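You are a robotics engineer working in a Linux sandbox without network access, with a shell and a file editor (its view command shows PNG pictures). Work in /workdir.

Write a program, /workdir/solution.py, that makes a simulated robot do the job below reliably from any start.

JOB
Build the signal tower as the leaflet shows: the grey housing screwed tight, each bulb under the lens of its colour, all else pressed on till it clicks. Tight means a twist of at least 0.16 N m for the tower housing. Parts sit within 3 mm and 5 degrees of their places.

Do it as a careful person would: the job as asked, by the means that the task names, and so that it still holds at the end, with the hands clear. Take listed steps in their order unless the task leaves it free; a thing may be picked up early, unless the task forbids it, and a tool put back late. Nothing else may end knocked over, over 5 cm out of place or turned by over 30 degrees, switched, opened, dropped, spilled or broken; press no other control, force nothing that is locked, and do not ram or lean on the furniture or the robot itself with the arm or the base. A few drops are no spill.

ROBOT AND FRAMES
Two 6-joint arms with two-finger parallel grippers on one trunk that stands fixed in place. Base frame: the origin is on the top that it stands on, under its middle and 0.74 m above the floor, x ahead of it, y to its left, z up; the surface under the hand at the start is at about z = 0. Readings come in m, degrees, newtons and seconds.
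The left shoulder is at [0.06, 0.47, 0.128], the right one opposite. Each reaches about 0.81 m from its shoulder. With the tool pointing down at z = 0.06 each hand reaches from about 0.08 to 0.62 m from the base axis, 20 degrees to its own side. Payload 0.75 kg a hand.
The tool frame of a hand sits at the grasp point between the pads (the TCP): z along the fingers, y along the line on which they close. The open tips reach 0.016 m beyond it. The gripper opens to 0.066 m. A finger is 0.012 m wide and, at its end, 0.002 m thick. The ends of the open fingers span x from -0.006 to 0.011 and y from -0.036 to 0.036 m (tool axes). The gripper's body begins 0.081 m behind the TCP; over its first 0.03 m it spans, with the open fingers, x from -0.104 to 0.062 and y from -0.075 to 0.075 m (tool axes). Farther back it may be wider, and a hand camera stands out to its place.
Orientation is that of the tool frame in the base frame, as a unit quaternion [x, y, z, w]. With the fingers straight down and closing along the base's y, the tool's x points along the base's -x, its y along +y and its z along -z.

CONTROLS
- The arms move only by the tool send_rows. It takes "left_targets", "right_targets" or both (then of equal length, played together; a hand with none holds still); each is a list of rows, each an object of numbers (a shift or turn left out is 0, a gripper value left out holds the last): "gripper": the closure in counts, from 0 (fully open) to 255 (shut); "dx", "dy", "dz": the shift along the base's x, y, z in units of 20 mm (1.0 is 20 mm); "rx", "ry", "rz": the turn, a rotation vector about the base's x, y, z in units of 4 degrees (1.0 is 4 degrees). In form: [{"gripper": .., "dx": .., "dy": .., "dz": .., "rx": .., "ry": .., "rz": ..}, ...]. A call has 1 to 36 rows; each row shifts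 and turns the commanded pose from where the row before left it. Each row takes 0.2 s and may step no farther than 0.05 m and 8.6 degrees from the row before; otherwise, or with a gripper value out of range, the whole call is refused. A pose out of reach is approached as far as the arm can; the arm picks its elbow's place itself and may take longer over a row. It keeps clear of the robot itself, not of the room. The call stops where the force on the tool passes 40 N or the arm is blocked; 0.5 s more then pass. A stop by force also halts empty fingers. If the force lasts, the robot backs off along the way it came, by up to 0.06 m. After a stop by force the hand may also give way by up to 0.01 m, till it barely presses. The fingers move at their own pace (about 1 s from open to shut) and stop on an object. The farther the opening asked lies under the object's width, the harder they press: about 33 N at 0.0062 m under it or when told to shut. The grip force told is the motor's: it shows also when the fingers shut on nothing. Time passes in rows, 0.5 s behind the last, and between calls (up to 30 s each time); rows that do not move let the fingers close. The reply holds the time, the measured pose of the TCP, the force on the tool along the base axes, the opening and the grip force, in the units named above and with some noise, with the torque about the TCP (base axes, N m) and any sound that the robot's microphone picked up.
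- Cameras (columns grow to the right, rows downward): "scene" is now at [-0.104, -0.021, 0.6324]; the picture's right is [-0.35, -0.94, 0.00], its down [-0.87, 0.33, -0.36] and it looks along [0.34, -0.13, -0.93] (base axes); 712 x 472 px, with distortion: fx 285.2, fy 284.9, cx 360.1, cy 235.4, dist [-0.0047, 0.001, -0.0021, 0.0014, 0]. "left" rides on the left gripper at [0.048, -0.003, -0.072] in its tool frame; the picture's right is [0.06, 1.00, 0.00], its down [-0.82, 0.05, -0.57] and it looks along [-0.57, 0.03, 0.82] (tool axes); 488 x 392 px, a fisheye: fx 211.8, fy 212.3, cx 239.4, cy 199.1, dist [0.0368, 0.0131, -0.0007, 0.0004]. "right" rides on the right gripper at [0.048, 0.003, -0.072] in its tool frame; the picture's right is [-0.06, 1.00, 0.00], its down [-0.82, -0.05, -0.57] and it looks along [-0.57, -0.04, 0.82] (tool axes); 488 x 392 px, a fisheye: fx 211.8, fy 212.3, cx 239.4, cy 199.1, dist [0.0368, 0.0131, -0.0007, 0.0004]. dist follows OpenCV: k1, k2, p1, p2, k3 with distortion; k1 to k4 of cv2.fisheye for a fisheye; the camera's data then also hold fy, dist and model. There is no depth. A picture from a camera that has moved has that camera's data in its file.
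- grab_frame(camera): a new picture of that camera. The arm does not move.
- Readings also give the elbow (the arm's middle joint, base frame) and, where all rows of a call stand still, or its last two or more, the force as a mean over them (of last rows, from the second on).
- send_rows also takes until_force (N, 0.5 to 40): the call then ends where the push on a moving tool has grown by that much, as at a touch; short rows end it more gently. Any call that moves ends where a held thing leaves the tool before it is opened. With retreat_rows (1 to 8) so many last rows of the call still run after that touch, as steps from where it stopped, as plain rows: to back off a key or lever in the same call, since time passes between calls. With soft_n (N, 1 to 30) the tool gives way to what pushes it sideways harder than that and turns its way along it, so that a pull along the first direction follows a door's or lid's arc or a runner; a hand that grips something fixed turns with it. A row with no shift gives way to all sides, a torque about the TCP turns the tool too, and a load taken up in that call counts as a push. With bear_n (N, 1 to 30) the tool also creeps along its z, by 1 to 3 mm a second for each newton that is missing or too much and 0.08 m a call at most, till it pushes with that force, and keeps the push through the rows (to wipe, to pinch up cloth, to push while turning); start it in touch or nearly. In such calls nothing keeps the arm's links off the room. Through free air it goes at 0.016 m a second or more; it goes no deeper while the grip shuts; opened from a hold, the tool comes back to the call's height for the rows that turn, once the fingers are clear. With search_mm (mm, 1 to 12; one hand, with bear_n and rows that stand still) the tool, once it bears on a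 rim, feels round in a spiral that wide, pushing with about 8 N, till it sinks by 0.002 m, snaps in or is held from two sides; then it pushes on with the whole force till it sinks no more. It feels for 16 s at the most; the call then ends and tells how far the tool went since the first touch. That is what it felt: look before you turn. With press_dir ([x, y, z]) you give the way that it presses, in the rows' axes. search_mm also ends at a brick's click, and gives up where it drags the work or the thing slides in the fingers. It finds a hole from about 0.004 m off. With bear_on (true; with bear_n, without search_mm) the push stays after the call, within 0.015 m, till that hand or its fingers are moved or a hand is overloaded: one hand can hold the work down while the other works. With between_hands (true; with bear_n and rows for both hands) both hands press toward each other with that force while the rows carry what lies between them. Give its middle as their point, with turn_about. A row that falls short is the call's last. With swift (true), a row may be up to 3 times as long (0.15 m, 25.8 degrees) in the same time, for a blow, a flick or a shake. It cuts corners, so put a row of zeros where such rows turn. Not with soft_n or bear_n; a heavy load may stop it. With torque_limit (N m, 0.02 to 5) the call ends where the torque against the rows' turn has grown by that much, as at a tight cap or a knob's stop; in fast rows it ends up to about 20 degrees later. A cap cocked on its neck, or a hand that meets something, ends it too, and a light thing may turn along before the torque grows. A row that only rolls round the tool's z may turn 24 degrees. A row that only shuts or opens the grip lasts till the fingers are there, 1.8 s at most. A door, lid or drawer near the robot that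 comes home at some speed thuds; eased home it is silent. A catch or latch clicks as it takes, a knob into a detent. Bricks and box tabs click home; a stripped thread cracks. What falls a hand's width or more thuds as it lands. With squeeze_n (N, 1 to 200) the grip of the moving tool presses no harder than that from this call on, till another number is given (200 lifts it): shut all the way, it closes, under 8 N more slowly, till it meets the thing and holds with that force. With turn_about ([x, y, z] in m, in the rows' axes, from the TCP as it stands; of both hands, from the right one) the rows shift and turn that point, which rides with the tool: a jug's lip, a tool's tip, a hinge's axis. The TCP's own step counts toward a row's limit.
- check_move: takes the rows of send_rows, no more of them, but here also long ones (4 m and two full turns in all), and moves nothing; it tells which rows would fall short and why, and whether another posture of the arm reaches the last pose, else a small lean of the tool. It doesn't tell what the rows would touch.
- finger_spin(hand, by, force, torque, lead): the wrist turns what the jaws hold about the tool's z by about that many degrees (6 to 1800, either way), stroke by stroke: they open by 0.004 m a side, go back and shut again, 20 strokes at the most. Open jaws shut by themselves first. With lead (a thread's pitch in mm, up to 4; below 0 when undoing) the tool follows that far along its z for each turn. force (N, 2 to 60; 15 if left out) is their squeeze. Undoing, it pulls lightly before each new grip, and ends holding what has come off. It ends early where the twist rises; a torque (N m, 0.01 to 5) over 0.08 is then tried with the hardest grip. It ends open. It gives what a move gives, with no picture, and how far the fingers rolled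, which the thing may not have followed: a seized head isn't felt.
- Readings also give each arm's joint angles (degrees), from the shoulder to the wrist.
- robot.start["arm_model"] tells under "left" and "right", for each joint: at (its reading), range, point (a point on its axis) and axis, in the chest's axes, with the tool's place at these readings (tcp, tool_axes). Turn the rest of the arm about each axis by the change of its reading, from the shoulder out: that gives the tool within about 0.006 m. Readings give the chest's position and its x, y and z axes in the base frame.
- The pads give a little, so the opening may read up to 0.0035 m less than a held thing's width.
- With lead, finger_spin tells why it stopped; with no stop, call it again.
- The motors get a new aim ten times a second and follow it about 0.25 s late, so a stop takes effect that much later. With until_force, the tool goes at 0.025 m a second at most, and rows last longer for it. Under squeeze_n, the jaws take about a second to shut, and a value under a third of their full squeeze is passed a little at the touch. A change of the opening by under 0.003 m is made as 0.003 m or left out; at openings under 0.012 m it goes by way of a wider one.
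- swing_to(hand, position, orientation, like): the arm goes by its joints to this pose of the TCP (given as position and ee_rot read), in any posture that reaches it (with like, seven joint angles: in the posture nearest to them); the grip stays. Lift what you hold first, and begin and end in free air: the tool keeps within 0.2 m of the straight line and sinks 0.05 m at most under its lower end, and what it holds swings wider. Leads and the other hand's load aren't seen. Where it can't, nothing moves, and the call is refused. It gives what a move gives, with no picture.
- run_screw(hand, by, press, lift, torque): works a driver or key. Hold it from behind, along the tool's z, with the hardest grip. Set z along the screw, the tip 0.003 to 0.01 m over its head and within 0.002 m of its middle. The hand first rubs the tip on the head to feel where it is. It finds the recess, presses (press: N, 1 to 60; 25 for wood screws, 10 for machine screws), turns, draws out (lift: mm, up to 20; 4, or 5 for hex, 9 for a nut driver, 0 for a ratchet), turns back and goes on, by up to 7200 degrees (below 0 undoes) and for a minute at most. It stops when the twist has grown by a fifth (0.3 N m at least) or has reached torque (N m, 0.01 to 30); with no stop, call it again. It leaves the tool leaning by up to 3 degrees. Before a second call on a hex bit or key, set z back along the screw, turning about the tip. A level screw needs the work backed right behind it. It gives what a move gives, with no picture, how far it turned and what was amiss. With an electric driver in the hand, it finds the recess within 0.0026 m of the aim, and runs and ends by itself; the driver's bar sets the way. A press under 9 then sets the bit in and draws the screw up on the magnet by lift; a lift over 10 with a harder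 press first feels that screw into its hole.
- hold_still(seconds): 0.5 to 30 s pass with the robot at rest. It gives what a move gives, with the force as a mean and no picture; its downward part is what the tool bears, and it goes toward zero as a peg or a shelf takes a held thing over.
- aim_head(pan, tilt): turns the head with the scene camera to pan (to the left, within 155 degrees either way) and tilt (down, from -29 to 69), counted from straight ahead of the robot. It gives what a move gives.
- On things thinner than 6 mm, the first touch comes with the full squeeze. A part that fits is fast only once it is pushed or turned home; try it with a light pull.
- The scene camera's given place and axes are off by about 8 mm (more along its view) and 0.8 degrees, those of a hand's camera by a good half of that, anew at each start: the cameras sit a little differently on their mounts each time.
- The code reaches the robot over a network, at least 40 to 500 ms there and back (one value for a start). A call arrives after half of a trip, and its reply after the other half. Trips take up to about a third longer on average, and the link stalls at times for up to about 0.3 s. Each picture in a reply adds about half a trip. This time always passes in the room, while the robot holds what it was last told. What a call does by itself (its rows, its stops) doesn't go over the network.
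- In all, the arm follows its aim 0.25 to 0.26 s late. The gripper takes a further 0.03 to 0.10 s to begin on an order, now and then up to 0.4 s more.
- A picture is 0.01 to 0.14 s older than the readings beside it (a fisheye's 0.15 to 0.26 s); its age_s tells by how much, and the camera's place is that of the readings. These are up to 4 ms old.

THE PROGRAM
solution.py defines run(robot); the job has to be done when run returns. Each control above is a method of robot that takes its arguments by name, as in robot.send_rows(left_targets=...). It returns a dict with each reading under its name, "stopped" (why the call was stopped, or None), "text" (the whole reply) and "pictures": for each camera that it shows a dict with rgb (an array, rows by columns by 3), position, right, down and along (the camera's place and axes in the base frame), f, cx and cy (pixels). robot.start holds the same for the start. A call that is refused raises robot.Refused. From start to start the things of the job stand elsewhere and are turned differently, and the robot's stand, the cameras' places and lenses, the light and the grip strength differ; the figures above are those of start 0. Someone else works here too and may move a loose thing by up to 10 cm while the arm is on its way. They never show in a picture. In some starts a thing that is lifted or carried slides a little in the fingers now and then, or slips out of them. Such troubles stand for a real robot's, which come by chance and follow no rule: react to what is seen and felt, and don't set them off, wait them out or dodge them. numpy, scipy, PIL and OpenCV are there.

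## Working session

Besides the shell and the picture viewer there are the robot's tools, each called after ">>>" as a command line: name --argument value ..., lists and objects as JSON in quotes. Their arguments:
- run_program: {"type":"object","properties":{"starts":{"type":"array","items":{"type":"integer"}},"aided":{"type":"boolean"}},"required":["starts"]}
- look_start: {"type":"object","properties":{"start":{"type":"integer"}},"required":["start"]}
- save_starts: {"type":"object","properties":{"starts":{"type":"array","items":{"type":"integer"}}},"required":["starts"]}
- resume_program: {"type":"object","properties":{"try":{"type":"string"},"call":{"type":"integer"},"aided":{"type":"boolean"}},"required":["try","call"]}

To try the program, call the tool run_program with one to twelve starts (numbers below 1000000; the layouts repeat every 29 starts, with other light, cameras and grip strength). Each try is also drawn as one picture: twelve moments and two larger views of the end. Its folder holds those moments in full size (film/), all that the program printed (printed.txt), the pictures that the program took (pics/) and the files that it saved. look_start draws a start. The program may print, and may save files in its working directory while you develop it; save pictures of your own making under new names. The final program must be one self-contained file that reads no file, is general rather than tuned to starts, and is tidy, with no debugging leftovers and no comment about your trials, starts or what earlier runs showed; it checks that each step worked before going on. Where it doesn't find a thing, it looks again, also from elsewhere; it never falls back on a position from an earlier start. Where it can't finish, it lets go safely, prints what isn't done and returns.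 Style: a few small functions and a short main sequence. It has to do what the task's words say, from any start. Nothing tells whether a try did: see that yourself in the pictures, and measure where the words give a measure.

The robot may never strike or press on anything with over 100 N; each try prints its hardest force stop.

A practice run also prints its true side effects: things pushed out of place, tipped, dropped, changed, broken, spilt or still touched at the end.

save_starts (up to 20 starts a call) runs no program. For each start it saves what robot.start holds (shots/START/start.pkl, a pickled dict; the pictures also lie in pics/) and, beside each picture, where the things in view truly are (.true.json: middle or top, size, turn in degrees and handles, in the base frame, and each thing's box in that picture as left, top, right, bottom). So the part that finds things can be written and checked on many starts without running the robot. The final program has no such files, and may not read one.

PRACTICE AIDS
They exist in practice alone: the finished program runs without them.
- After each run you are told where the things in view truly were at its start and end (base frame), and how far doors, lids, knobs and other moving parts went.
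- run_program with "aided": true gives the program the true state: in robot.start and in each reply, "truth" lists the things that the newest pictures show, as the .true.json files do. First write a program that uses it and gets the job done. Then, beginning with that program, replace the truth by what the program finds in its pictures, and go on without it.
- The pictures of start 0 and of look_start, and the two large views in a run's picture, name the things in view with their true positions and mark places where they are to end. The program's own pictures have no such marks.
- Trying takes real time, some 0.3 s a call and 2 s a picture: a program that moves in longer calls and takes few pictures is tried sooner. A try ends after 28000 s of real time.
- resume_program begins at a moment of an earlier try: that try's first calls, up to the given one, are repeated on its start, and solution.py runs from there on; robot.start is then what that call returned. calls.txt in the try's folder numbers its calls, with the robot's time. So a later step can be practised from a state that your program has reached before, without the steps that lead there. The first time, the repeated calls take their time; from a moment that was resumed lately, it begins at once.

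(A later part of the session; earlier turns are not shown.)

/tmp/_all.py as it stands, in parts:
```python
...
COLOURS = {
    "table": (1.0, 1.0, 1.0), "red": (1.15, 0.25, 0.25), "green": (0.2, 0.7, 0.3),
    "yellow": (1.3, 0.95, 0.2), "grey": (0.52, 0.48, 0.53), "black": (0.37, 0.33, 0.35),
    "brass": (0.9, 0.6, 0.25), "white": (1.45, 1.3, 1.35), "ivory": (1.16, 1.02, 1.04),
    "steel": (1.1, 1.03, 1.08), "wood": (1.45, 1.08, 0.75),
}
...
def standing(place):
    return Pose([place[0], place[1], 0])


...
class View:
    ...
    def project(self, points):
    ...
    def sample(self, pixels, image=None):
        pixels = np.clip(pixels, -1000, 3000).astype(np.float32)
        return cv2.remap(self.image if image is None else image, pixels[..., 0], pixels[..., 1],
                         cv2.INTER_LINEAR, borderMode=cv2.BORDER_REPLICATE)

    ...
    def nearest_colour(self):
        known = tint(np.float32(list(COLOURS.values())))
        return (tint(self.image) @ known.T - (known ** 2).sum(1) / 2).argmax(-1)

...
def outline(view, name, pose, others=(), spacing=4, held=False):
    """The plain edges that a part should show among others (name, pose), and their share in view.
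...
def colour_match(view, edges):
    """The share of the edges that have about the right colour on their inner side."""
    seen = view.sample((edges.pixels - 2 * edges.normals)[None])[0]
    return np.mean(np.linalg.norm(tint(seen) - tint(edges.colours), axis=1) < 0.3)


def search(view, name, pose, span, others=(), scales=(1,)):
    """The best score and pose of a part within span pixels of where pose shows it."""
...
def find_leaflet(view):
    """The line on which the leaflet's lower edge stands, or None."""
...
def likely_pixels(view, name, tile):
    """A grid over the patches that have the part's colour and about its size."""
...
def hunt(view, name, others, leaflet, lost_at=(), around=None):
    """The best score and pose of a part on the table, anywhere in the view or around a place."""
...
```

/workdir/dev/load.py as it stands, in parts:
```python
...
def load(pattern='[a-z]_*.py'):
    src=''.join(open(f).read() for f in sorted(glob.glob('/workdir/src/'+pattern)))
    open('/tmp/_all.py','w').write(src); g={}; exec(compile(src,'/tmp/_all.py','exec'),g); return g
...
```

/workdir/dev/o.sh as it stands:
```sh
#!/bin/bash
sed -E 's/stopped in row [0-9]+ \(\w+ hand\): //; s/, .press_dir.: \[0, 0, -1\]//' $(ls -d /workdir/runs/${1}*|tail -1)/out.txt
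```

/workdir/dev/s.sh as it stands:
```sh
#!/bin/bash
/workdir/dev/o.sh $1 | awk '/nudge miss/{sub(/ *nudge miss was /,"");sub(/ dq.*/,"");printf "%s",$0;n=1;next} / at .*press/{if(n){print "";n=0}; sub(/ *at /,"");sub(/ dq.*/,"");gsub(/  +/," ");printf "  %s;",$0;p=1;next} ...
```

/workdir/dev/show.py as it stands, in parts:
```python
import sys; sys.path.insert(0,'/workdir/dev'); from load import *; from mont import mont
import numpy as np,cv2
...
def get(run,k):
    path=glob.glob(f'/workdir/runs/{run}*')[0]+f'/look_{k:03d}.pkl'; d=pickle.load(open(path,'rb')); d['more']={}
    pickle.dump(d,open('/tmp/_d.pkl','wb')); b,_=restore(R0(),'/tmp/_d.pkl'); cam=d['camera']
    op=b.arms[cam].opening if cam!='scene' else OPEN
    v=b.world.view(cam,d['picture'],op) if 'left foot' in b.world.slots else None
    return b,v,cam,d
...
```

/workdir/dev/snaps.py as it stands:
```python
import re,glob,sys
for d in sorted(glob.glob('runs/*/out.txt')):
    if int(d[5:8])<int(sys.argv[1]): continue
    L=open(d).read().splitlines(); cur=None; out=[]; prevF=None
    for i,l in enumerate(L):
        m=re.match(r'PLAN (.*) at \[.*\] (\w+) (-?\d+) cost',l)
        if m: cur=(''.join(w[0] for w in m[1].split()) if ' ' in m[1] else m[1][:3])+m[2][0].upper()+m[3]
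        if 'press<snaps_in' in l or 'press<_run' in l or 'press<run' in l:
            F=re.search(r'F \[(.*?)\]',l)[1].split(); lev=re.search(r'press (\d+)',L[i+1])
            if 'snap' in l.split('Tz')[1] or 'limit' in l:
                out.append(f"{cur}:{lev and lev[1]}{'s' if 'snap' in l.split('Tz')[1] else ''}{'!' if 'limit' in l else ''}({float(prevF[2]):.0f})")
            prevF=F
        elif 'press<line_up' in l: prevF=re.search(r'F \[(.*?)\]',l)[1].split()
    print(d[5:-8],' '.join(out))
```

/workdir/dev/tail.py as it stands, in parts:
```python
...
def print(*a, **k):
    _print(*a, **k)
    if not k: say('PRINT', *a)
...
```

>>> run_program --starts '[113,206,309,516]' --aided true

```text
start 113: the program ran to its end; ended at 347 s after 249 calls; force stops 0; side effects: none; picture: runs/032_start113/film.png
truly, at the start (base frame, m): tower housing middle [0.173, -0.33, 0.023], turned 82.0 degrees; green bulb middle [0.073, 0.161, 0.008], turned 33.0 degrees; green lens middle [0.017, -0.109, 0.023], turned -80.0 degrees; yellow bulb middle [0.281, 0.139, 0.008], turned 14.0 degrees; yellow lens middle [0.269, 0.072, 0.023], turned 159.0 degrees; red bulb middle [0.069, 0.278, 0.008], turned 49.0 degrees; red lens middle [0.171, -0.106, 0.023], turned -125.0 degrees; tower buzzer middle [0.157, 0.01, 0.016], turned -143.0 degrees; tower cover middle [0.155, -0.246, 0.009], turned -153.0 degrees; bulb block middle [0.14, 0.315, 0.008], turned -90.0 degrees; signal tower leaflet middle [0.48, 0.107, 0.133], turned -92.0 degrees
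truly, at the end (base frame, m): tower housing middle [0.3, -0.201, 0.023], turned 115.0 degrees; green bulb middle [0.073, 0.161, 0.008], turned 33.0 degrees; green lens middle [0.017, -0.109, 0.023], turned -80.0 degrees; yellow bulb middle [0.281, 0.139, 0.008], turned 14.0 degrees; yellow lens middle [0.269, 0.072, 0.023], turned 159.0 degrees; red bulb middle [0.069, 0.278, 0.008], turned 49.0 degrees; red lens middle [0.171, -0.106, 0.023], turned -125.0 degrees; tower buzzer middle [0.157, 0.01, 0.016], turned -143.0 degrees; tower cover middle [0.155, -0.246, 0.009], turned -153.0 degrees; bulb block middle [0.14, 0.315, 0.008], turned -90.0 degrees; signal tower leaflet middle [0.48, 0.107, 0.133], turned -92.0 degrees
Mishap: the right arm fell short.
Mishap: the right arm fell short.
Mishap: the right arm fell short.
Not finished: the housing could not be fitted. Parts still to be fitted: housing, green bulb, green lens, yellow bulb, yellow lens, red bulb, red lens, buzzer, cover.

start 206: the program ran to its end; ended at 616 s after 322 calls; force stops 1, the hardest at 40 N; side effects: none; picture: runs/032_start206/film.png
truly, at the start (base frame, m): tower housing middle [0.443, 0.108, 0.023], turned 104.0 degrees; green bulb middle [0.332, 0.041, 0.008], turned -110.0 degrees; green lens middle [0.355, -0.159, 0.023], turned -66.0 degrees; yellow bulb middle [0.406, 0.012, 0.008], turned -29.0 degrees; yellow lens middle [0.377, -0.06, 0.023], turned 67.0 degrees; red bulb middle [0.227, 0.358, 0.008], turned 130.0 degrees; red lens middle [0.24, -0.104, 0.023], turned -122.0 degrees; tower buzzer middle [0.412, 0.243, 0.016], turned -103.0 degrees; tower cover middle [0.097, -0.195, 0.009], turned -91.0 degrees; bulb block middle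 [0.29, 0.215, 0.008], turned -90.0 degrees; signal tower leaflet middle [0.641, -0.021, 0.133], turned -85.0 degrees
truly, at the end (base frame, m): tower housing middle [0.27, 0.0, 0.045], turned 80.0 degrees; green lens middle [0.27, 0.0, 0.085], turned -51.0 degrees; yellow lens middle [0.27, 0.0, 0.125], turned 67.0 degrees; red lens middle [0.27, 0.0, 0.165], turned -94.0 degrees; tower buzzer middle [0.27, 0.0, 0.198], turned 34.0 degrees; tower cover middle [0.27, 0.0, 0.217], turned -76.0 degrees; bulb block middle [0.29, 0.215, 0.008], turned -90.0 degrees
The signal tower is built.

start 309: the program crashed; ended at 570 s after 312 calls; force stops 1, the hardest at 43 N; side effects: none; picture: runs/032_start309/film.png
truly, at the start (base frame, m): tower housing middle [0.111, -0.09, 0.023], turned 29.0 degrees; green bulb middle [0.149, 0.098, 0.008], turned -2.0 degrees; green lens middle [0.427, -0.225, 0.023], turned 112.0 degrees; yellow bulb middle [0.356, 0.353, 0.008], turned 140.0 degrees; yellow lens middle [0.408, 0.149, 0.023], turned -8.0 degrees; red bulb middle [0.209, 0.218, 0.008], turned 140.0 degrees; red lens middle [0.442, -0.027, 0.023], turned -83.0 degrees; tower buzzer middle [0.27, 0.492, 0.016], turned 164.0 degrees; tower cover middle [0.309, -0.166, 0.009], turned 180.0 degrees; bulb block middle [0.29, 0.315, 0.008], turned -90.0 degrees; signal tower leaflet middle [0.624, 0.016, 0.133], turned -83.0 degrees
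truly, at the end (base frame, m): tower housing middle [0.27, 0.1, 0.045], turned 61.0 degrees; green lens middle [0.27, 0.1, 0.085], turned -173.0 degrees; yellow lens middle [0.27, 0.1, 0.125], turned 8.0 degrees; red lens middle [0.27, 0.1, 0.165], turned -98.0 degrees; tower buzzer middle [0.27, 0.1, 0.198], turned 14.0 degrees; tower cover middle [0.309, -0.166, 0.009], turned 180.0 degrees; bulb block middle [0.29, 0.315, 0.008], turned -90.0 degrees
call last):
  File "<frozen runpy>", line 203, in _run_module_as_main
  File "<frozen runpy>", line 88, in _run_code
  File "solution.py", line 1972, in run
    try: _run(Spy(robot))
         ~~~~^^^^^^^^^^^^
  File "solution.py", line 1820, in run
    add_part(bench, name)
    ~~~~~~~~^^^^^^^^^^^^^
  File "solution.py", line 1958, in add_part
    checkpoint(bench, name); _add(bench, name)
                             ~~~~^^^^^^^^^^^^^
  File "solution.py", line 1759, in add_part
    plan = prepare(bench, name, failed)
  File "solution.py", line 1739, in prepare
    return bench.plan(name, failed)
           ~~~~~~~~~~^^^^^^^^^^^^^^
  File "solution.py", line 1925, in plan
    FOCUS[0] = name; c0 = time.process_time(); p = _plan(self, name, failed)
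                                                   ~~~~~^^^^^^^^^^^^^^^^^^^^
  File "solution.py", line 1504, in plan
    plan = plan_move(name, self.world.pose(name), self.seat(name),
                     {hand: self.posts(arm, name) for hand, arm in arms},
                     {hand: self.posts(arm, name, *self.tower) for hand, arm in arms},
                     {hand: arm.angles for hand, arm in arms}, failed)
  File "solution.py", line 1096, in plan_move
    takes = {hand: grasps(hand, name, pose, posts[hand], angles[hand], failed) for hand in posts}
                   ~~~~~~^^^^^^^^^^^^^^^^^^^^^^^^^^^^^^^^^^^^^^^^^^^^^^^^^^^^^
  File "solution.py", line 1033, in grasps
    found = options(hand, name, pose, posts, near=near)
  File "solution.py", line 1021, in options
    cost, angles = awkwardness(hand, tools, shifts, posts, opening)
                   ~~~~~~~~~~~^^^^^^^^^^^^^^^^^^^^^^^^^^^^^^^^^^^^^
  File "solution.py", line 1000, in awkwardness
    gaps = clearance(hand, angles[:, usable].reshape(-1, 6), posts, opening)
  File "solution.py", line 990, in clearance
    return np.minimum(gap_to(posts[near], centres, radii), over_table + 0.01)
                      ~~~~~~^^^^^^^^^^^^^^^^^^^^^^^^^^^^^
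  File "solution.py", line 543, in gap_to
    return (gap.min(-1) - radii).min(-1)
            ~~~~~~~^^^^
    return umr_minimum(a, axis, None, out, keepdims, initial, where)
ValueError: zero-size array to reduction operation minimum which has no identity

start 516: the program ran to its end; ended at 572 s after 331 calls; force stops 1, the hardest at 40 N; side effects: none; picture: runs/032_start516/film.png
truly, at the start (base frame, m): tower housing middle [0.45, 0.163, 0.023], turned -108.0 degrees; green bulb middle [0.211, 0.258, 0.008], turned 111.0 degrees; green lens middle [0.222, 0.043, 0.023], turned 33.0 degrees; yellow bulb middle [0.179, 0.355, 0.008], turned -148.0 degrees; yellow lens middle [0.371, 0.119, 0.023], turned 179.0 degrees; red bulb middle [0.326, 0.204, 0.008], turned -20.0 degrees; red lens middle [0.504, -0.181, 0.023], turned -35.0 degrees; tower buzzer middle [0.388, 0.378, 0.016], turned -48.0 degrees; tower cover middle [0.319, -0.158, 0.009], turned -121.0 degrees; bulb block middle [0.29, 0.315, 0.008], turned -90.0 degrees; signal tower leaflet middle [0.618, 0.207, 0.133], turned -91.0 degrees
truly, at the end (base frame, m): tower housing middle [0.27, 0.1, 0.045], turned 147.0 degrees; green lens middle [0.27, 0.1, 0.085], turned 33.0 degrees; yellow lens middle [0.27, 0.1, 0.125], turned -121.0 degrees; red lens middle [0.27, 0.1, 0.165], turned -35.0 degrees; tower buzzer middle [0.27, 0.1, 0.198], turned -153.0 degrees; tower cover middle [0.27, 0.1, 0.217], turned -136.0 degrees; bulb block middle [0.29, 0.315, 0.008], turned -90.0 degrees
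The signal tower is built.
```

```bash
cd /workdir; dev/s.sh 032_start113 | cut -c1-300 | head -50; dev/o.sh 032_start113 | grep -B6 -m1 "fell short" | cut -c1-220
```

```text
PLAN housing at [ 173.6 -331.7   -0. ] right 15 cost 2.2 [ 300. -200.    0.] 0.0s
PLAN housing at [ 300.  -200.1    0. ] right 0 cost 0.3 None 0.0s
PRINT Mishap: the right arm fell short.
PLAN housing at [ 300.4 -199.1   -0. ] right 0 cost 1.2 None 0.0s
PRINT Mishap: the right arm fell short.
PLAN housing at [ 300.8 -199.    -0. ] right 0 cost 2.2 None 0.0s
PRINT Mishap: the right arm fell short.
PLAN housing at [ 301.  -198.5   -0. ] right -15 cost 1.9 [ 300. -200.    0.] 0.1s
PLAN housing at [ 300.2 -201.3    0. ] right -15 cost 1.8 [ 300. -200.    0.] 0.1s
PLAN housing at [ 300. -199.    0.] right -15 cost 1.8 [ 300. -200.    0.] 0.1s
PLAN housing at [ 300.6 -200.7    0. ] right -15 cost 1.8 [ 300. -200.    0.] 0.0s
PLAN housing at [ 299.8 -200.7    0. ] right -15 cost 1.9 [ 300. -200.    0.] 0.1s
PLAN housing at [ 300.1 -201.1    0. ] right -15 cost 1.9 [ 300. -200.    0.] 0.1s
PLAN housing at [ 299.4 -200.4    0. ] right -15 cost 1.9 [ 300. -200.    0.] 0.1s
PLAN housing at [ 300.  -200.2    0. ] right -15 cost 1.9 [ 300. -200.    0.] 0.0s
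PRINT Not finished: the housing could not be fitted. Parts still to be fitted: housing, green bulb, green lens, yellow bulb, yellow lens, red bulb, red lens, buzzer, cove
END real 1196
  #47 t90 r 1r grip<carry_out  F [1.3 1.5 0.4] Tz -0.03 w 48.8 
  #48 t92 r 8r follow<move  F [-1.1 -1.1 -3.6] Tz -0.04 w 48.8 
      miss [-0.3 -0.7 -1.2] dq [ -1   1  24  -4 -16  -8] q [ 48   4 107   0  69   4] sync 
  #49 LOOK right 0.8s rl:0.85 hou:0.95[-0.1  1.1 -0.5]tilt 0.3/0.0 | held hou [ 1.1 -0.  11. ] sl -0.2 y 0.1 slip 0.3
  #50 t97 r 16r follow<go  F [-0.8 -5.3 -2.4] Tz 0.01 w 48.8 
      miss [-0.2 -2.8  1.9] dq [   4 -524 1007  -14 -490   -1] q [ 84  62  11   0 106   0] sync 
PRINT Mishap: the right arm fell short.
```

```bash
cd /workdir; for r in 206 309 516; do echo == $r; dev/s.sh 032_start$r | grep -E "PLAN|PRINT|END|limit" | cut -c1-110; done; python3 dev/snaps.py 32
```

```text
== 206
PLAN housing at [436.9 108.9  -0. ] left 0 cost 0.1 None 0.0s
PLAN green bulb at [308.6  47.1   8. ] left -58 cost 2.7 None 0.1s
PLAN green lens at [ 348.8 -160.     0. ] right -15 cost 0.2 None 0.1s
PLAN yellow bulb at [414.    4.4   8. ] left 58 cost 1.7 None 0.1s
PLAN yellow lens at [370.2 -59.6  -0. ] right -15 cost 0.2 None 0.1s
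PLAN red bulb at [208.6 372.1   8. ] left -58 cost 1.3 None 0.0s
PLAN red lens at [ 232.9 -104.2   -0. ] right -15 cost 0.5 None 0.1s
PLAN buzzer at [404.6 244.2   0. ] left 15 cost 0.6 None 0.1s
PLAN cover at [  90.9 -192.6    0. ] left -30 cost 0.6 None 0.1s
  #319 t608 l 2r press<press_on_top  F [ 0.5 -2.2  2.3] Tz 0.00 w 0.0 the force on the tool passed its limit a
PRINT The signal tower is built.
END real 1891
== 309
PLAN housing at [120.5 -90.6   0. ] left 0 cost 0.3 None 0.0s
PLAN green bulb at [176.5  98.7   8. ] left -52 cost 1.2 None 0.0s
PLAN green lens at [ 439.5 -224.4   -0. ] right -30 cost 0.7 None 0.0s
PLAN yellow bulb at [354.3 369.5   8. ] left -52 cost 1.0 None 0.0s
PLAN yellow lens at [419.5 151.8  -0. ] left 0 cost 0.2 None 0.1s
PLAN red bulb at [205.6 231.6   8. ] left -110 cost 3.2 [311.4 -25.1   8. ] 0.2s
PLAN red bulb at [307.3 -26.    8. ] right -52 cost 1.1 None 0.0s
  #241 t436 r 2r press<snaps_in  F [1.3 2.5 2.3] Tz 0.08 w 14.6 the force on the tool passed its limit at 43 N
PLAN red lens at [454.6 -24.2  -0. ] left -30 cost 0.5 None 0.1s
PLAN buzzer at [280.  496.6   0. ] left 15 cost 0.4 None 0.1s
PLAN cover at [ 574.1 -179.6   -0. ] right -45 cost 1.1 None 0.0s
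PRINT Mishap: the cover is not where it was.
PLAN cover at [ 590.4 -144.3   25. ] right -128 cost 3.4 [420.  -48.3  25. ] 0.3s
PRINT Mishap: the cover is not where it was.
PRINT Mishap: no hand can get at the cover.
== 516
PLAN housing at [458.5 160.7   0. ] left 0 cost 0.8 None 0.0s
PLAN green bulb at [211.6 273.4   8. ] left -90 cost 3.1 [351.4 -34.9   8. ] 0.1s
PLAN green bulb at [355.4 -37.5   8. ] left 58 cost 1.3 None 0.0s
PLAN green lens at [226.1  43.   -0. ] left 15 cost 0.3 None 0.1s
PLAN yellow bulb at [170.6 345.8   8. ] left -52 cost 1.5 None 0.1s
PLAN yellow lens at [376.1 118.2  -0. ] left -15 cost 0.3 None 0.1s
PLAN red bulb at [348.1 197.8   8. ] left 58 cost 2.5 None 0.1s
PLAN red lens at [ 506.8 -182.6    0. ] right -45 cost 1.1 None 0.1s
PLAN buzzer at [395.6 377.7  -0. ] left 0 cost 0.2 None 0.1s
PLAN cover at [ 322.1 -154.6    0. ] left -45 cost 1.0 None 0.1s
  #328 t566 l 2r press<press_on_top  F [-1.7  0.8 -0.8] Tz -0.02 w 0.2 the force on the tool passed its limit 
PRINT The signal tower is built.
END real 1772
032_start113 
032_start206 gbL-58:26s(28) glR-15:20s(18) ybL58:14s(16) ylR-15:26s(24) rbL-58:20s(22) rlR-15:14s(9) buzL15:20s(15) buzL15:5s(16) covL-30:14s(10)
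032_start309 gbL-52:20s(18) glR-30:14s(12) ybL-52:14s(13) ylL0:20s(17) rbR-52:26s(25) rbR-52:38!(36) rlL-30:20s(16) buzL15:26s(22)
032_start516 gbL58:26s(22) glL15:20s(20) ybL-52:14s(14) ylL-15:14s(10) rbL58:26s(21) rlR-45:14s(9) buzL0:26s(20) covL-45:14s(15)
```

```bash
cd /workdir; dev/o.sh 032_start309 | grep -E "^  #(22[89]|23[0-9]|24[0-9]) |^      at" | sed -n '/#228/,/#247/p' | cut -c1-200; echo; dev/o.sh 032_start206 | grep -B12 -A8 "press 5 " | sed -n '/buz/,$p' | grep -m1 -B10 -A12 "heard.*snap.*pop\|heard.*pop" | cut -c1-200;  dev/o.sh 032_start206 | grep -n "heard" | cut -c1-150
```

```text
  #228 t420 r 4r press<line_up  F [-2.1 -4.3  1.1] Tz 0.07 w 14.6 
      at [-0.1 -0.3  2.8] tilt [-0.1  0.4] press 0 dq [  6  62   7 -46   8  21]
  #229 t422 r 2r press<snaps_in  F [1.5 3.2 9.7] Tz -0.17 w 14.6 
      at [-0.3 -0.3  2.1] tilt [0.1 0.3] press 8 dq [-16  11   3  83  23 -90]
  #230 t423 r 2r press<snaps_in  F [ 1.7  2.9 16.4] Tz -0.16 w 14.6 
      at [ 0.1 -0.5  2.1] tilt [0.3 0.3] press 14 dq [ -2   1  -6 -17   3  47]
  #231 t424 r 2r press<snaps_in  F [ 6.8 12.4 24.9] Tz 0.08 w 14.6 
      at [ 0.2 -0.8  2. ] tilt [0.1 0.3] press 20 dq [  3  -8  16  -8 -20  -2]
  #232 t425 r 2r press<snaps_in  F [ 6.3 13.7 29.5] Tz -0.13 w 14.6  heard: snap, pop
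      at [ 0.3 -1.6  0.9] tilt [-0.2  0.6] press 26 dq [  3  -4  13 -43   2  -7]
  #233 t426 r 2r press<snaps_in  F [-2.8 -2.9  3.3] Tz 0.00 w 14.6 
      at [ 0.1 -1.5  0.7] tilt [-0.   0.7] press 5 dq [  5   3  -4 -19  -4  52]
  #234 t428 r 1r grip<carry_out  F [-1.5 -2.6  1. ] Tz -0.11 w 29.8 
  #235 t429 r 1r grip<carry_out  F [ 0.7 -0.7  4.1] Tz 0.00 w 14.6 
  #236 t430 r 2r press<snaps_in  F [-3.5 -6.7  5.9] Tz -0.24 w 14.6 
      at [ 0.3 -1.5 -4. ] tilt [0.2 1.2] press 8 dq [ -7  13 -30 -11  43   4]
  #237 t431 r 2r press<snaps_in  F [ 3.   3.3 20.9] Tz 0.01 w 14.6 
      at [ 0.5 -1.5 -4.1] tilt [0.3 1. ] press 14 dq [-10  -2  17  63 -10 -67]
  #238 t433 r 2r press<snaps_in  F [ 2.1  4.1 22.6] Tz -0.31 w 14.6 
      at [ 0.6 -1.8 -4. ] tilt [0.2 1.1] press 20 dq [  2  -4   2 -20  -2  15]
  #239 t434 r 2r press<snaps_in  F [ 3.8  7.  30. ] Tz -0.13 w 14.6 
      at [ 0.7 -1.9 -4. ] tilt [0.1 1.2] press 26 dq [  4  -2  -3 -30  -2  33]
  #240 t435 r 2r press<snaps_in  F [ 5.6 12.1 35.6] Tz -0.05 w 14.6 
      at [ 0.7 -2.  -4. ] tilt [0.1 1. ] press 32 dq [  1 -10  21  14 -24 -11]
  #241 t436 r 2r press<snaps_in  F [1.3 2.5 2.3] Tz 0.08 w 14.6 the force on the tool passed its limit at 43 N (the readings are from after the
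      at [ 0.2 -1.8 -4. ] tilt [0.1 1. ] press 38 dq [  1   2   1  25   5 -32]
  #242 t438 r 2r press<snaps_in  F [0.9 0.  9.2] Tz 0.16 w 14.6 
      at [ 0.3 -1.7 -4. ] tilt [0.1 1.1] press 5 dq [  5   2  -7 -32  -2  35]
  #243 t439 r 1r grip<carry_out  F [-2.3 -5.   7.5] Tz -0.21 w 29.6 
  #244 t441 r 8r follow<move  F [4.7 5.8 1.2] Tz 0.12 w 29.6 
  #245 LOOK right 0.1s yl:0.83[11.3  2.6 -0. ]tilt 0.2/0.0 rb:0.62[11.3  3.   1.1]tilt 0.2/0.0
  #246 LOOK scene 0.2s yl:0.97 gl:0.97 rl:1.00 rb:1.00[11.3  2.9  1.1]tilt 0.2/0.0 bas:0.90 buz:0.99 cov:0.61
  #247 t448 r 23r follow<go  F [ 0.5 -0.3 -1.2] Tz 0.04 w 29.6 

--
      nudge miss was [-0.7 -0.2] dq [ 9 -2  5 -3 -2 10]
      nudge miss was [-0.1  0.2] dq none
== checkpoint buzzer over call 277 t 535 real 1652
  #278 t537 l 4r press<line_up  F [-3.4  5.3  2.5] Tz -0.04 w 47.9 
      at [0.7 0.3 2.3] tilt [-0.  -0.5] press 0 dq [  2 104  -7  15   5  -3]
  #279 t538 l 2r press<snaps_in  F [-0.4  0.6 12.1] Tz -0.03 w 47.9 
      at [0.4 0.4 2. ] tilt [ 0.1 -0.6] press 8 dq [-1  4 -3 -4 11  7]
  #280 t539 l 2r press<snaps_in  F [-0.9  2.2 15.1] Tz 0.02 w 47.9 
      at [0.2 0.5 1.9] tilt [ 0.2 -0.6] press 14 dq [  5   2   1 -14   4 -10]
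  #281 t541 l 2r press<snaps_in  F [-2.6  4.7 15.9] Tz -0.01 w 47.9  heard: snap, pop
      at [-0.2  1.   0.8] tilt [ 0.4 -0.8] press 20 dq [ 2  4 11 -8  7  3]
  #282 t542 l 2r press<snaps_in  F [-4.   9.1  4.9] Tz -0.03 w 47.9  heard: snap
      at [0.1 1.1 1. ] tilt [ 0.3 -0.9] press 5 dq [ -2   6 -15  11  13   4]
  #283 t543 l 1r grip<carry_out  F [ 0.4 -0.4  2.6] Tz 0.00 w 65.9 
  #284 t546 l 7r follow<move  F [-2.4  3.4 -5. ] Tz 0.01 w 65.9 
      miss [-0.5  0.9 -1. ] dq [  1 -27  61  -5 -26 -12] q [ -63   22   54   -7   91 -155] sync 
  #285 LOOK left 0.1s buz:1.00[-6.7  0.8  0.3]tilt 0.2/0.0 fin:1.00
== checkpoint cover call 285 t 546 real 1690
  #286 LOOK scene 0.2s rl:0.99 yl:1.00 gl:0.88 buz:0.92[-6.7  0.7  0.2]tilt 0.2/0.0 cov:0.97 bas:0.90
PLAN cover at [  90.9 -192.6    0. ] left -30 cost 0.6 None 0.1s
  #287 t554 l 30r follow<go  F [-0.3  5.  -2.1] Tz -0.02 w 65.9 
--
141:  #92 t198 l 2r press<snaps_in  F [ 5.8 -6.1 30.4] Tz -0.26 w 14.9  heard: snap
195:  #122 t253 r 2r press<snaps_in  F [ 4.6  8.5 18.1] Tz 0.07 w 48.8  heard: snap
264:  #159 t318 l 2r press<snaps_in  F [ 1.8  0.  18.2] Tz -0.22 w 14.8  heard: snap
328:  #194 t380 r 2r press<snaps_in  F [ 2.2  6.3 25.8] Tz -0.04 w 48.6  heard: snap
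376:  #221 t428 l 2r press<snaps_in  F [ 0.6 -1.8 23.7] Tz -0.05 w 14.8  heard: snap
432:  #252 t488 r 2r press<snaps_in  F [ 4.6  9.1 25.3] Tz 0.03 w 48.4  heard: snap
484:  #281 t541 l 2r press<snaps_in  F [-2.6  4.7 15.9] Tz -0.01 w 47.9  heard: snap, pop
486:  #282 t542 l 2r press<snaps_in  F [-4.   9.1  4.9] Tz -0.03 w 47.9  heard: snap
526:  #305 t586 l 2r press<snaps_in  F [ 0.2  1.1 13.7] Tz -0.04 w 48.8  heard: snap
549:  #318 t606 l 2r press<press_on_top  F [  4.7 -10.5  30. ] Tz 0.04 w 0.0  heard: pop
551:  #319 t608 l 2r press<press_on_top  F [ 0.5 -2.2  2.3] Tz 0.00 w 0.0 the force on the tool passed its limit at 40 N (the readings are from after 
```

```bash
cd /workdir; dev/o.sh 032_start309 | grep -E "LOOK" | grep -E "scene|cov" | cut -c1-200 | sed -E 's/\[[^]]*\]tilt [0-9./-]+//g' | head -40; python3 - <<'E'
import pickle,glob,numpy as np
last=None
for f in sorted(glob.glob('/workdir/runs/032_start309/look_*.pkl')):
    d=pickle.load(open(f,'rb')); w=d['world']
    p=np.round(w['rest']['cover'][1][:2]*100) if 'cover' in w['holder'] else None
    if str(p)!=last: print(f[-7:-4],d['camera'],p); last=str(p)
d=pickle.load(open('/workdir/runs/032_start113/ck_housing.pkl','rb')); print(d['world']['rest']['base'][1]+d['world']['state'][:3])
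E
```

```text
  #4 LOOK scene 0.0s
  #22 LOOK scene 0.1s yl:0.98 gl:0.99 hou:0.85 gb:0.96 rb:0.98 bas:1.00 yb:0.98 buz:0.99 cov:0.94
  #74 LOOK scene 0.1s rl:1.00 gl:0.99 gb:0.95 hou:0.70 rb:0.98 bas:0.94 yb:0.97 buz:1.00 cov:0.83
  #101 LOOK scene 0.1s yl:0.74 rl:0.99 gl:0.99 gb:0.98 hou:0.80 rb:0.99 bas:1.00 yb:0.98 buz:1.00 cov:0.82
  #130 LOOK scene 0.2s gl:0.96 yl:0.75 rl:1.00 hou:0.52 rb:0.98 bas:0.97 yb:0.98 buz:1.00
  #160 LOOK scene 0.2s gl:0.97 yl:0.72 rl:0.99 yb:0.97 hou:0.68 rb:0.98 bas:1.00 buz:1.00 cov:0.81
  #188 LOOK scene 0.2s yl:0.98 gl:0.95 rl:1.00 rb:0.99 bas:0.98 buz:1.00 cov:0.80
  #208 LOOK scene 0.2s yl:0.96 gl:1.00 rb:0.93 bas:0.94 buz:1.00
  #246 LOOK scene 0.2s yl:0.97 gl:0.97 rl:1.00 rb:1.00 bas:0.90 buz:0.99 cov:0.61
  #272 LOOK scene 0.2s rl:0.97 yl:1.00 gl:0.98 hou:0.51 bas:0.99 buz:1.00 cov:0.67
  #298 LOOK scene 0.2s rl:1.00 yl:1.00 gl:1.00 buz:1.00 bas:0.99 cov:0.67
  #304 LOOK scene 0.2s rl:1.00 yl:1.00 gl:0.99 buz:1.00 hou:0.69 bas:1.00
  #305 LOOK scene 0.2s rl:1.00 yl:1.00 gl:0.99 buz:1.00 hou:0.67 bas:1.00 cov:0.97
  #309 LOOK scene 0.2s rl:1.00 yl:1.00 gl:0.99 buz:1.00 hou:0.69 bas:1.00
  #310 LOOK scene 0.2s rl:1.00 yl:1.00 gl:0.99 buz:1.00 hou:0.69 bas:1.00 cov:0.90
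  #311 LOOK scene 0.2s rl:1.00 yl:1.00 gl:0.99 buz:1.00 hou:0.67 bas:1.00
  #312 LOOK scene 0.2s rl:1.00 yl:1.00 gl:0.99 buz:1.00 hou:0.67 bas:1.00 cov:0.62
004 scene None
006 left [ 60. -13.]
211 right [ 57. -18.]
304 scene None
305 scene [ 62. -15.]
309 scene None
310 scene [61. -4.]
311 scene None
312 scene [61. -2.]
[ 1.18113498e-01  9.98395625e-02 -6.04351904e-13]
```

```bash
cd /workdir; python3 - <<'E'
import pickle,glob,numpy as np
for run in ('032_start309','032_start206','032_start516'):
  last={}
  for f in sorted(glob.glob(f'runs/{run}/look_*.pkl')):
    t=pickle.load(open(f,'rb'))['truth']
    for n,v in t.items():
        c=np.round(np.array(v['centre'])*1e3,1)
        if abs(c[0]-270)<3 and (abs(c[1]-100)<3 or abs(c[1])<3) and last.get(n)!=c[2]: last[n]=c[2]; print(f[-7:-4],n.replace('tower ',''),c[2],end='; ')
  print()
E
grep -h "heard" runs/*/out.txt | sed 's/.*heard//' | sort | uniq -c; sed -n 545,560p runs/032_start206/out.txt | sed -E 's/stopped in row.*from after the/STOP/' | cut -c1-170; python3 dev/show.py 032_start309 "[22,305]" "" 2 400; ls runs/032_start309/pics | head -5
```

```text
042 housing 59.0; 073 housing 45.0; 091 green bulb 89.0; 100 green bulb 77.0; 119 green lens 98.0; 129 green lens 85.0; 148 yellow bulb 131.0; 159 yellow bulb 117.0; 176 yellow lens 135.0; 187 yellow lens 125.0; 224 red bulb 170.0; 245 red bulb 157.0; 263 red lens 177.0; 271 red lens 165.0; 288 buzzer 209.0; 297 buzzer 198.0; 
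041 housing 61.0; 069 housing 45.0; 085 green bulb 91.0; 096 green bulb 77.0; 115 green lens 94.0; 126 green lens 85.0; 145 yellow bulb 128.0; 163 yellow bulb 117.0; 183 yellow lens 136.0; 198 yellow lens 125.0; 217 red bulb 168.0; 225 red bulb 157.0; 244 red lens 177.0; 256 red lens 165.0; 276 buzzer 208.0; 285 buzzer 198.0; 301 cover 227.0; 309 cover 217.0; 
040 housing 59.0; 068 housing 45.0; 108 green bulb 89.0; 121 green bulb 77.0; 139 green lens 95.0; 149 green lens 85.0; 165 yellow bulb 129.0; 175 yellow bulb 117.0; 192 yellow lens 135.0; 199 yellow lens 125.0; 216 red bulb 167.0; 227 red bulb 157.0; 247 red lens 177.0; 254 red lens 165.0; 273 buzzer 207.0; 284 buzzer 198.0; 305 cover 229.0; 319 cover 217.0; 
     10 : pop
     79 : snap
      1 : snap stopped in row 3 (left hand): it sank and bears again, or is held from two sides; the commanded pose is now the measured one
      6 : snap, pop
      3 : thud
  #316 t603 l 2r press<press_on_top  F [ 1.1 -2.6 13.7] Tz -0.02 w 0.0 
      at [264.7  -1.3 231.8] press 8 dq [  1  -5  20 -13 -12 -13]
  #317 t605 l 2r press<press_on_top  F [ 4.7 -7.7 23.5] Tz 0.02 w 0.0 
      at [264.7  -1.1 231.7] press 14 dq [-9  0  1 26  4 11]
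  #318 t606 l 2r press<press_on_top  F [  4.7 -10.5  30. ] Tz 0.04 w 0.0  heard: pop
      at [264.3  -0.8 231.6] press 20 dq [  8  -2  -1 -32  12  18]
  #319 t608 l 2r press<press_on_top  F [ 0.5 -2.2  2.3] Tz 0.00 w 0.0 STOP  heard: snap
      at [264.2  -0.7 232.4] press 26 dq [ -3 -13   8   8 -10 -32]
  #320 t610 l 7r follow<move  F [ 0.3  0.6 -3. ] Tz -0.02 w 0.0 
      miss [-0.5 -0.3 -1.9] dq [-13  16   7  17   7   0] q [-68  11  69   4  71  -9] sync [ 0.  -0.  -1.1  0.2 -0.1 -0. ]
  #321 t615 l 20r follow<go  F [ 0.1  0.2 -0.6] Tz -0.03 w 0.0 
      miss [-0.5 -0.1  3.9] dq [ -5 -63 -27   3   0 -26] q [  0 -25 110   0  95   0] sync [-1.  -0.5  0.6 -0.  -0.1 -0.1]
  #322 LOOK scene 0.2s rl:0.98 yl:1.00 gl:0.92 cov:0.85[-6.7  0.4 -0.9]tilt 0.2/0.0 buz:0.96 hou:0.78 bas:0.97
PRINT The signal tower is built.
END real 1891
22 {'yellow lens': 0.98, 'green lens': 0.99, 'housing': 0.85, 'green bulb': 0.96, 'red bulb': 0.98, 'base': 1.0, 'yellow bulb': 0.98, 'buzzer': 0.99, 'cover': 0.94}
305 {'red lens': 1.0, 'yellow lens': 1.0, 'green lens': 0.99, 'buzzer': 1.0, 'housing': 0.67, 'base': 1.0, 'cover': 0.97}
000_left.json
000_left.png
000_right.json
000_right.png
000_scene.json
```

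View /workdir/v/a.png

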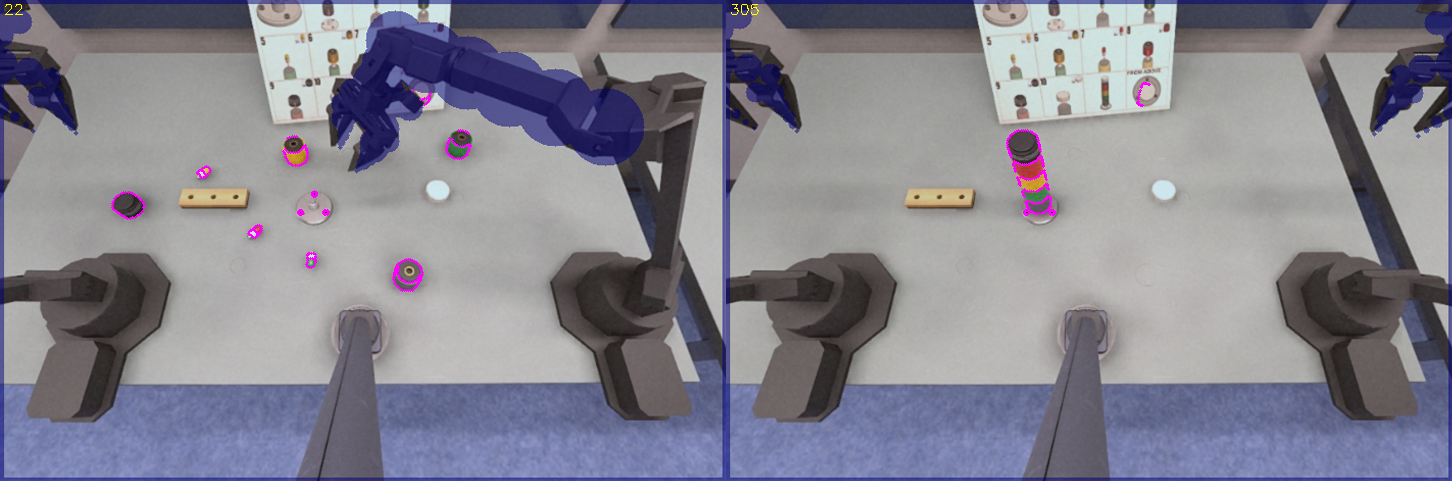

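```bash
cd /workdir; cat > dev/q.py <<'E'
import sys; sys.path.insert(0,'/workdir/dev')
from show import *
for k in (4,22,305):
    b,v,cam,d=get('032_start309',k); w=b.world
    print(k,'leaflet',b.leaflet, find_leaflet(v))
    t=np.array([0.309,-0.166,0]); 
    px=v.project(t+[0,0,0.016]); print(px, v.sample(px[None,None])[0,0], list(COLOURS)[v.nearest_colour[int(px[1]),int(px[0])]])
    sc,p=search(v,'cover',standing(t),20); print(sc, p.p, colour_match(v,outline(v,'cover',p)[0]))
    lp=likely_pixels(v,'cover',20); print(len(lp), np.abs(lp-px).max(1).min())
    s,p=hunt(v,'cover',[],b.leaflet); print(s,p.p)
im=(v.nearest_colour[...,None]==np.array([list(COLOURS).index(c) for c in ('white','ivory','steel')])).astype(np.uint8)*255
cv2.imwrite('/workdir/v/a.png',im)
E
python3 dev/q.py; cat runs/032_start309/pics/000_scene.json | head -c 600
```

```text
4 leaflet None None
[435.39 188.11] [1.26 1.44 1.51] table
0.9801342132611053 [ 0.32 -0.15  0.  ] 1.0
36 88.10553334976174
0.819369834699907 [ 0.6  -0.13 -0.  ]
22 leaflet None None
[428.67 189.45] [1.25 1.44 1.49] table
0.9963836009130422 [ 0.32 -0.17  0.01] 1.0
26 89.44664572862291
0.9168820454411427 [ 0.62 -0.15 -0.  ]
305 leaflet None None
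[429.94 189.46] [1.23 1.41 1.46] table
0.9732360680109219 [ 0.32 -0.16  0.01] 1.0
33 89.46301184887687
0.8155824789621597 [ 0.61 -0.14 -0.  ]
{"position": [-0.097, 0.0152, 0.6363], "right": [0.2351, -0.972, 0.0], "down": [-0.8826, -0.2135, -0.4189], "along": [0.4071, 0.0985, -0.908], "f": 333.4, "cx": 360.1, "cy": 235.4, "fy": 333.1, "dist": [-0.0047, 0.001, -0.0021, 0.0014, 0], "model": "radial", "age_s": 0.107}
```

View /workdir/v/a.png

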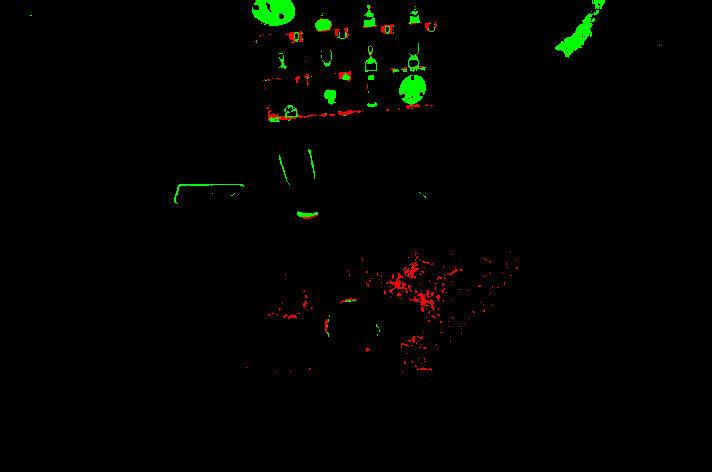

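```bash
cd /workdir; python3 - <<'E'
import pickle,numpy as np
d=pickle.load(open('runs/032_start309/look_305.pkl','rb')); r=d['picture']['rgb']
print('cover',r[189,430],'table',r[189,470],r[230,400],'paper',r[90,330],r[60,280],'max',r.reshape(-1,3).max(0))
E
ls shots | sort -n | tr '\n' ' '
```

```text
cover [253 251 221] table [199 176 147] [219 190 159] paper [255 210 171] [162 126  92] max [255 255 237]
0 1 2 3 4 5 6 7 8 9 10 11 12 13 14 15 16 17 18 19 20 21 22 23 24 25 26 27 28 29 30 31 
```

>>> save_starts --starts '[309,1001,1002,1003,1004,1005,1006,1007,1008,1009,1010,1011,1012,1013,1014,1015,1016,1017,1018,1019]'

```text
shots/309: start.pkl, pics/000_scene.true.json, pics/000_right.true.json, pics/000_left.true.json
shots/1001: start.pkl, pics/000_scene.true.json, pics/000_right.true.json, pics/000_left.true.json
shots/1002: start.pkl, pics/000_scene.true.json, pics/000_right.true.json, pics/000_left.true.json
shots/1003: start.pkl, pics/000_scene.true.json, pics/000_right.true.json, pics/000_left.true.json
shots/1004: start.pkl, pics/000_scene.true.json, pics/000_right.true.json, pics/000_left.true.json
shots/1005: start.pkl, pics/000_scene.true.json, pics/000_right.true.json, pics/000_left.true.json
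shots/1006: start.pkl, pics/000_scene.true.json, pics/000_right.true.json, pics/000_left.true.json
shots/1007: start.pkl, pics/000_scene.true.json, pics/000_right.true.json, pics/000_left.true.json
shots/1008: start.pkl, pics/000_scene.true.json, pics/000_right.true.json, pics/000_left.true.json
shots/1009: start.pkl, pics/000_scene.true.json, pics/000_right.true.json, pics/000_left.true.json
shots/1010: start.pkl, pics/000_scene.true.json, pics/000_right.true.json, pics/000_left.true.json
shots/1011: start.pkl, pics/000_scene.true.json, pics/000_right.true.json, pics/000_left.true.json
shots/1012: start.pkl, pics/000_scene.true.json, pics/000_right.true.json, pics/000_left.true.json
shots/1013: start.pkl, pics/000_scene.true.json, pics/000_right.true.json, pics/000_left.true.json
shots/1014: start.pkl, pics/000_scene.true.json, pics/000_right.true.json, pics/000_left.true.json
shots/1015: start.pkl, pics/000_scene.true.json, pics/000_right.true.json, pics/000_left.true.json
shots/1016: start.pkl, pics/000_scene.true.json, pics/000_right.true.json, pics/000_left.true.json
shots/1017: start.pkl, pics/000_scene.true.json, pics/000_right.true.json, pics/000_left.true.json
shots/1018: start.pkl, pics/000_scene.true.json, pics/000_right.true.json, pics/000_left.true.json
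shots/1019: start.pkl, pics/000_scene.true.json, pics/000_right.true.json, pics/000_left.true.json
```

>>> save_starts --starts '[1020,1021,1022,1023,1024,1025,1026,1027,1028,1029,1030,1031,1032,1033,1034,1035,1036,1037,1038,1039]'

```text
shots/1020: start.pkl, pics/000_scene.true.json, pics/000_right.true.json, pics/000_left.true.json
shots/1021: start.pkl, pics/000_scene.true.json, pics/000_right.true.json, pics/000_left.true.json
shots/1022: start.pkl, pics/000_scene.true.json, pics/000_right.true.json, pics/000_left.true.json
shots/1023: start.pkl, pics/000_scene.true.json, pics/000_right.true.json, pics/000_left.true.json
shots/1024: start.pkl, pics/000_scene.true.json, pics/000_right.true.json, pics/000_left.true.json
shots/1025: start.pkl, pics/000_scene.true.json, pics/000_right.true.json, pics/000_left.true.json
shots/1026: start.pkl, pics/000_scene.true.json, pics/000_right.true.json, pics/000_left.true.json
shots/1027: start.pkl, pics/000_scene.true.json, pics/000_right.true.json, pics/000_left.true.json
shots/1028: start.pkl, pics/000_scene.true.json, pics/000_right.true.json, pics/000_left.true.json
shots/1029: start.pkl, pics/000_scene.true.json, pics/000_right.true.json, pics/000_left.true.json
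shots/1030: start.pkl, pics/000_scene.true.json, pics/000_right.true.json, pics/000_left.true.json
shots/1031: start.pkl, pics/000_scene.true.json, pics/000_right.true.json, pics/000_left.true.json
shots/1032: start.pkl, pics/000_scene.true.json, pics/000_right.true.json, pics/000_left.true.json
shots/1033: start.pkl, pics/000_scene.true.json, pics/000_right.true.json, pics/000_left.true.json
shots/1034: start.pkl, pics/000_scene.true.json, pics/000_right.true.json, pics/000_left.true.json
shots/1035: start.pkl, pics/000_scene.true.json, pics/000_right.true.json, pics/000_left.true.json
shots/1036: start.pkl, pics/000_scene.true.json, pics/000_right.true.json, pics/000_left.true.json
shots/1037: start.pkl, pics/000_scene.true.json, pics/000_right.true.json, pics/000_left.true.json
shots/1038: start.pkl, pics/000_scene.true.json, pics/000_right.true.json, pics/000_left.true.json
shots/1039: start.pkl, pics/000_scene.true.json, pics/000_right.true.json, pics/000_left.true.json
```

>>> save_starts --starts '[1040,1041,1042,1043,1044,1045,1046,1047,1048,1049,1050,1051,1052,1053,1054,1055,1056,1057,1058,1059]'

```text
shots/1040: start.pkl, pics/000_scene.true.json, pics/000_right.true.json, pics/000_left.true.json
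shots/1041: start.pkl, pics/000_scene.true.json, pics/000_right.true.json, pics/000_left.true.json
shots/1042: start.pkl, pics/000_scene.true.json, pics/000_right.true.json, pics/000_left.true.json
shots/1043: start.pkl, pics/000_scene.true.json, pics/000_right.true.json, pics/000_left.true.json
shots/1044: start.pkl, pics/000_scene.true.json, pics/000_right.true.json, pics/000_left.true.json
shots/1045: start.pkl, pics/000_scene.true.json, pics/000_right.true.json, pics/000_left.true.json
shots/1046: start.pkl, pics/000_scene.true.json, pics/000_right.true.json, pics/000_left.true.json
shots/1047: start.pkl, pics/000_scene.true.json, pics/000_right.true.json, pics/000_left.true.json
shots/1048: start.pkl, pics/000_scene.true.json, pics/000_right.true.json, pics/000_left.true.json
shots/1049: start.pkl, pics/000_scene.true.json, pics/000_right.true.json, pics/000_left.true.json
shots/1050: start.pkl, pics/000_scene.true.json, pics/000_right.true.json, pics/000_left.true.json
shots/1051: start.pkl, pics/000_scene.true.json, pics/000_right.true.json, pics/000_left.true.json
shots/1052: start.pkl, pics/000_scene.true.json, pics/000_right.true.json, pics/000_left.true.json
shots/1053: start.pkl, pics/000_scene.true.json, pics/000_right.true.json, pics/000_left.true.json
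shots/1054: start.pkl, pics/000_scene.true.json, pics/000_right.true.json, pics/000_left.true.json
shots/1055: start.pkl, pics/000_scene.true.json, pics/000_right.true.json, pics/000_left.true.json
shots/1056: start.pkl, pics/000_scene.true.json, pics/000_right.true.json, pics/000_left.true.json
shots/1057: start.pkl, pics/000_scene.true.json, pics/000_right.true.json, pics/000_left.true.json
shots/1058: start.pkl, pics/000_scene.true.json, pics/000_right.true.json, pics/000_left.true.json
shots/1059: start.pkl, pics/000_scene.true.json, pics/000_right.true.json, pics/000_left.true.json
```

>>> save_starts --starts '[1060,1061,1062,1063,1064,1065,1066,1067,1068,1069,1070,1071,1072,1073,1074,1075,1076,1077,1078,1079]'

```text
shots/1060: start.pkl, pics/000_scene.true.json, pics/000_right.true.json, pics/000_left.true.json
shots/1061: start.pkl, pics/000_scene.true.json, pics/000_right.true.json, pics/000_left.true.json
shots/1062: start.pkl, pics/000_scene.true.json, pics/000_right.true.json, pics/000_left.true.json
shots/1063: start.pkl, pics/000_scene.true.json, pics/000_right.true.json, pics/000_left.true.json
shots/1064: start.pkl, pics/000_scene.true.json, pics/000_right.true.json, pics/000_left.true.json
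shots/1065: start.pkl, pics/000_scene.true.json, pics/000_right.true.json, pics/000_left.true.json
shots/1066: start.pkl, pics/000_scene.true.json, pics/000_right.true.json, pics/000_left.true.json
shots/1067: start.pkl, pics/000_scene.true.json, pics/000_right.true.json, pics/000_left.true.json
shots/1068: start.pkl, pics/000_scene.true.json, pics/000_right.true.json, pics/000_left.true.json
shots/1069: start.pkl, pics/000_scene.true.json, pics/000_right.true.json, pics/000_left.true.json
shots/1070: start.pkl, pics/000_scene.true.json, pics/000_right.true.json, pics/000_left.true.json
shots/1071: start.pkl, pics/000_scene.true.json, pics/000_right.true.json, pics/000_left.true.json
shots/1072: start.pkl, pics/000_scene.true.json, pics/000_right.true.json, pics/000_left.true.json
shots/1073: start.pkl, pics/000_scene.true.json, pics/000_right.true.json, pics/000_left.true.json
shots/1074: start.pkl, pics/000_scene.true.json, pics/000_right.true.json, pics/000_left.true.json
shots/1075: start.pkl, pics/000_scene.true.json, pics/000_right.true.json, pics/000_left.true.json
shots/1076: start.pkl, pics/000_scene.true.json, pics/000_right.true.json, pics/000_left.true.json
shots/1077: start.pkl, pics/000_scene.true.json, pics/000_right.true.json, pics/000_left.true.json
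shots/1078: start.pkl, pics/000_scene.true.json, pics/000_right.true.json, pics/000_left.true.json
shots/1079: start.pkl, pics/000_scene.true.json, pics/000_right.true.json, pics/000_left.true.json
```

>>> save_starts --starts '[1080,1081,1082,1083,1084,1085,1086,1087,1088,1089,1090,1091,1092,1093,1094,1095,1096,1097,1098,1099]'

```text
shots/1080: start.pkl, pics/000_scene.true.json, pics/000_right.true.json, pics/000_left.true.json
shots/1081: start.pkl, pics/000_scene.true.json, pics/000_right.true.json, pics/000_left.true.json
shots/1082: start.pkl, pics/000_scene.true.json, pics/000_right.true.json, pics/000_left.true.json
shots/1083: start.pkl, pics/000_scene.true.json, pics/000_right.true.json, pics/000_left.true.json
shots/1084: start.pkl, pics/000_scene.true.json, pics/000_right.true.json, pics/000_left.true.json
shots/1085: start.pkl, pics/000_scene.true.json, pics/000_right.true.json, pics/000_left.true.json
shots/1086: start.pkl, pics/000_scene.true.json, pics/000_right.true.json, pics/000_left.true.json
shots/1087: start.pkl, pics/000_scene.true.json, pics/000_right.true.json, pics/000_left.true.json
shots/1088: start.pkl, pics/000_scene.true.json, pics/000_right.true.json, pics/000_left.true.json
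shots/1089: start.pkl, pics/000_scene.true.json, pics/000_right.true.json, pics/000_left.true.json
shots/1090: start.pkl, pics/000_scene.true.json, pics/000_right.true.json, pics/000_left.true.json
shots/1091: start.pkl, pics/000_scene.true.json, pics/000_right.true.json, pics/000_left.true.json
shots/1092: start.pkl, pics/000_scene.true.json, pics/000_right.true.json, pics/000_left.true.json
shots/1093: start.pkl, pics/000_scene.true.json, pics/000_right.true.json, pics/000_left.true.json
shots/1094: start.pkl, pics/000_scene.true.json, pics/000_right.true.json, pics/000_left.true.json
shots/1095: start.pkl, pics/000_scene.true.json, pics/000_right.true.json, pics/000_left.true.json
shots/1096: start.pkl, pics/000_scene.true.json, pics/000_right.true.json, pics/000_left.true.json
shots/1097: start.pkl, pics/000_scene.true.json, pics/000_right.true.json, pics/000_left.true.json
shots/1098: start.pkl, pics/000_scene.true.json, pics/000_right.true.json, pics/000_left.true.json
shots/1099: start.pkl, pics/000_scene.true.json, pics/000_right.true.json, pics/000_left.true.json
```

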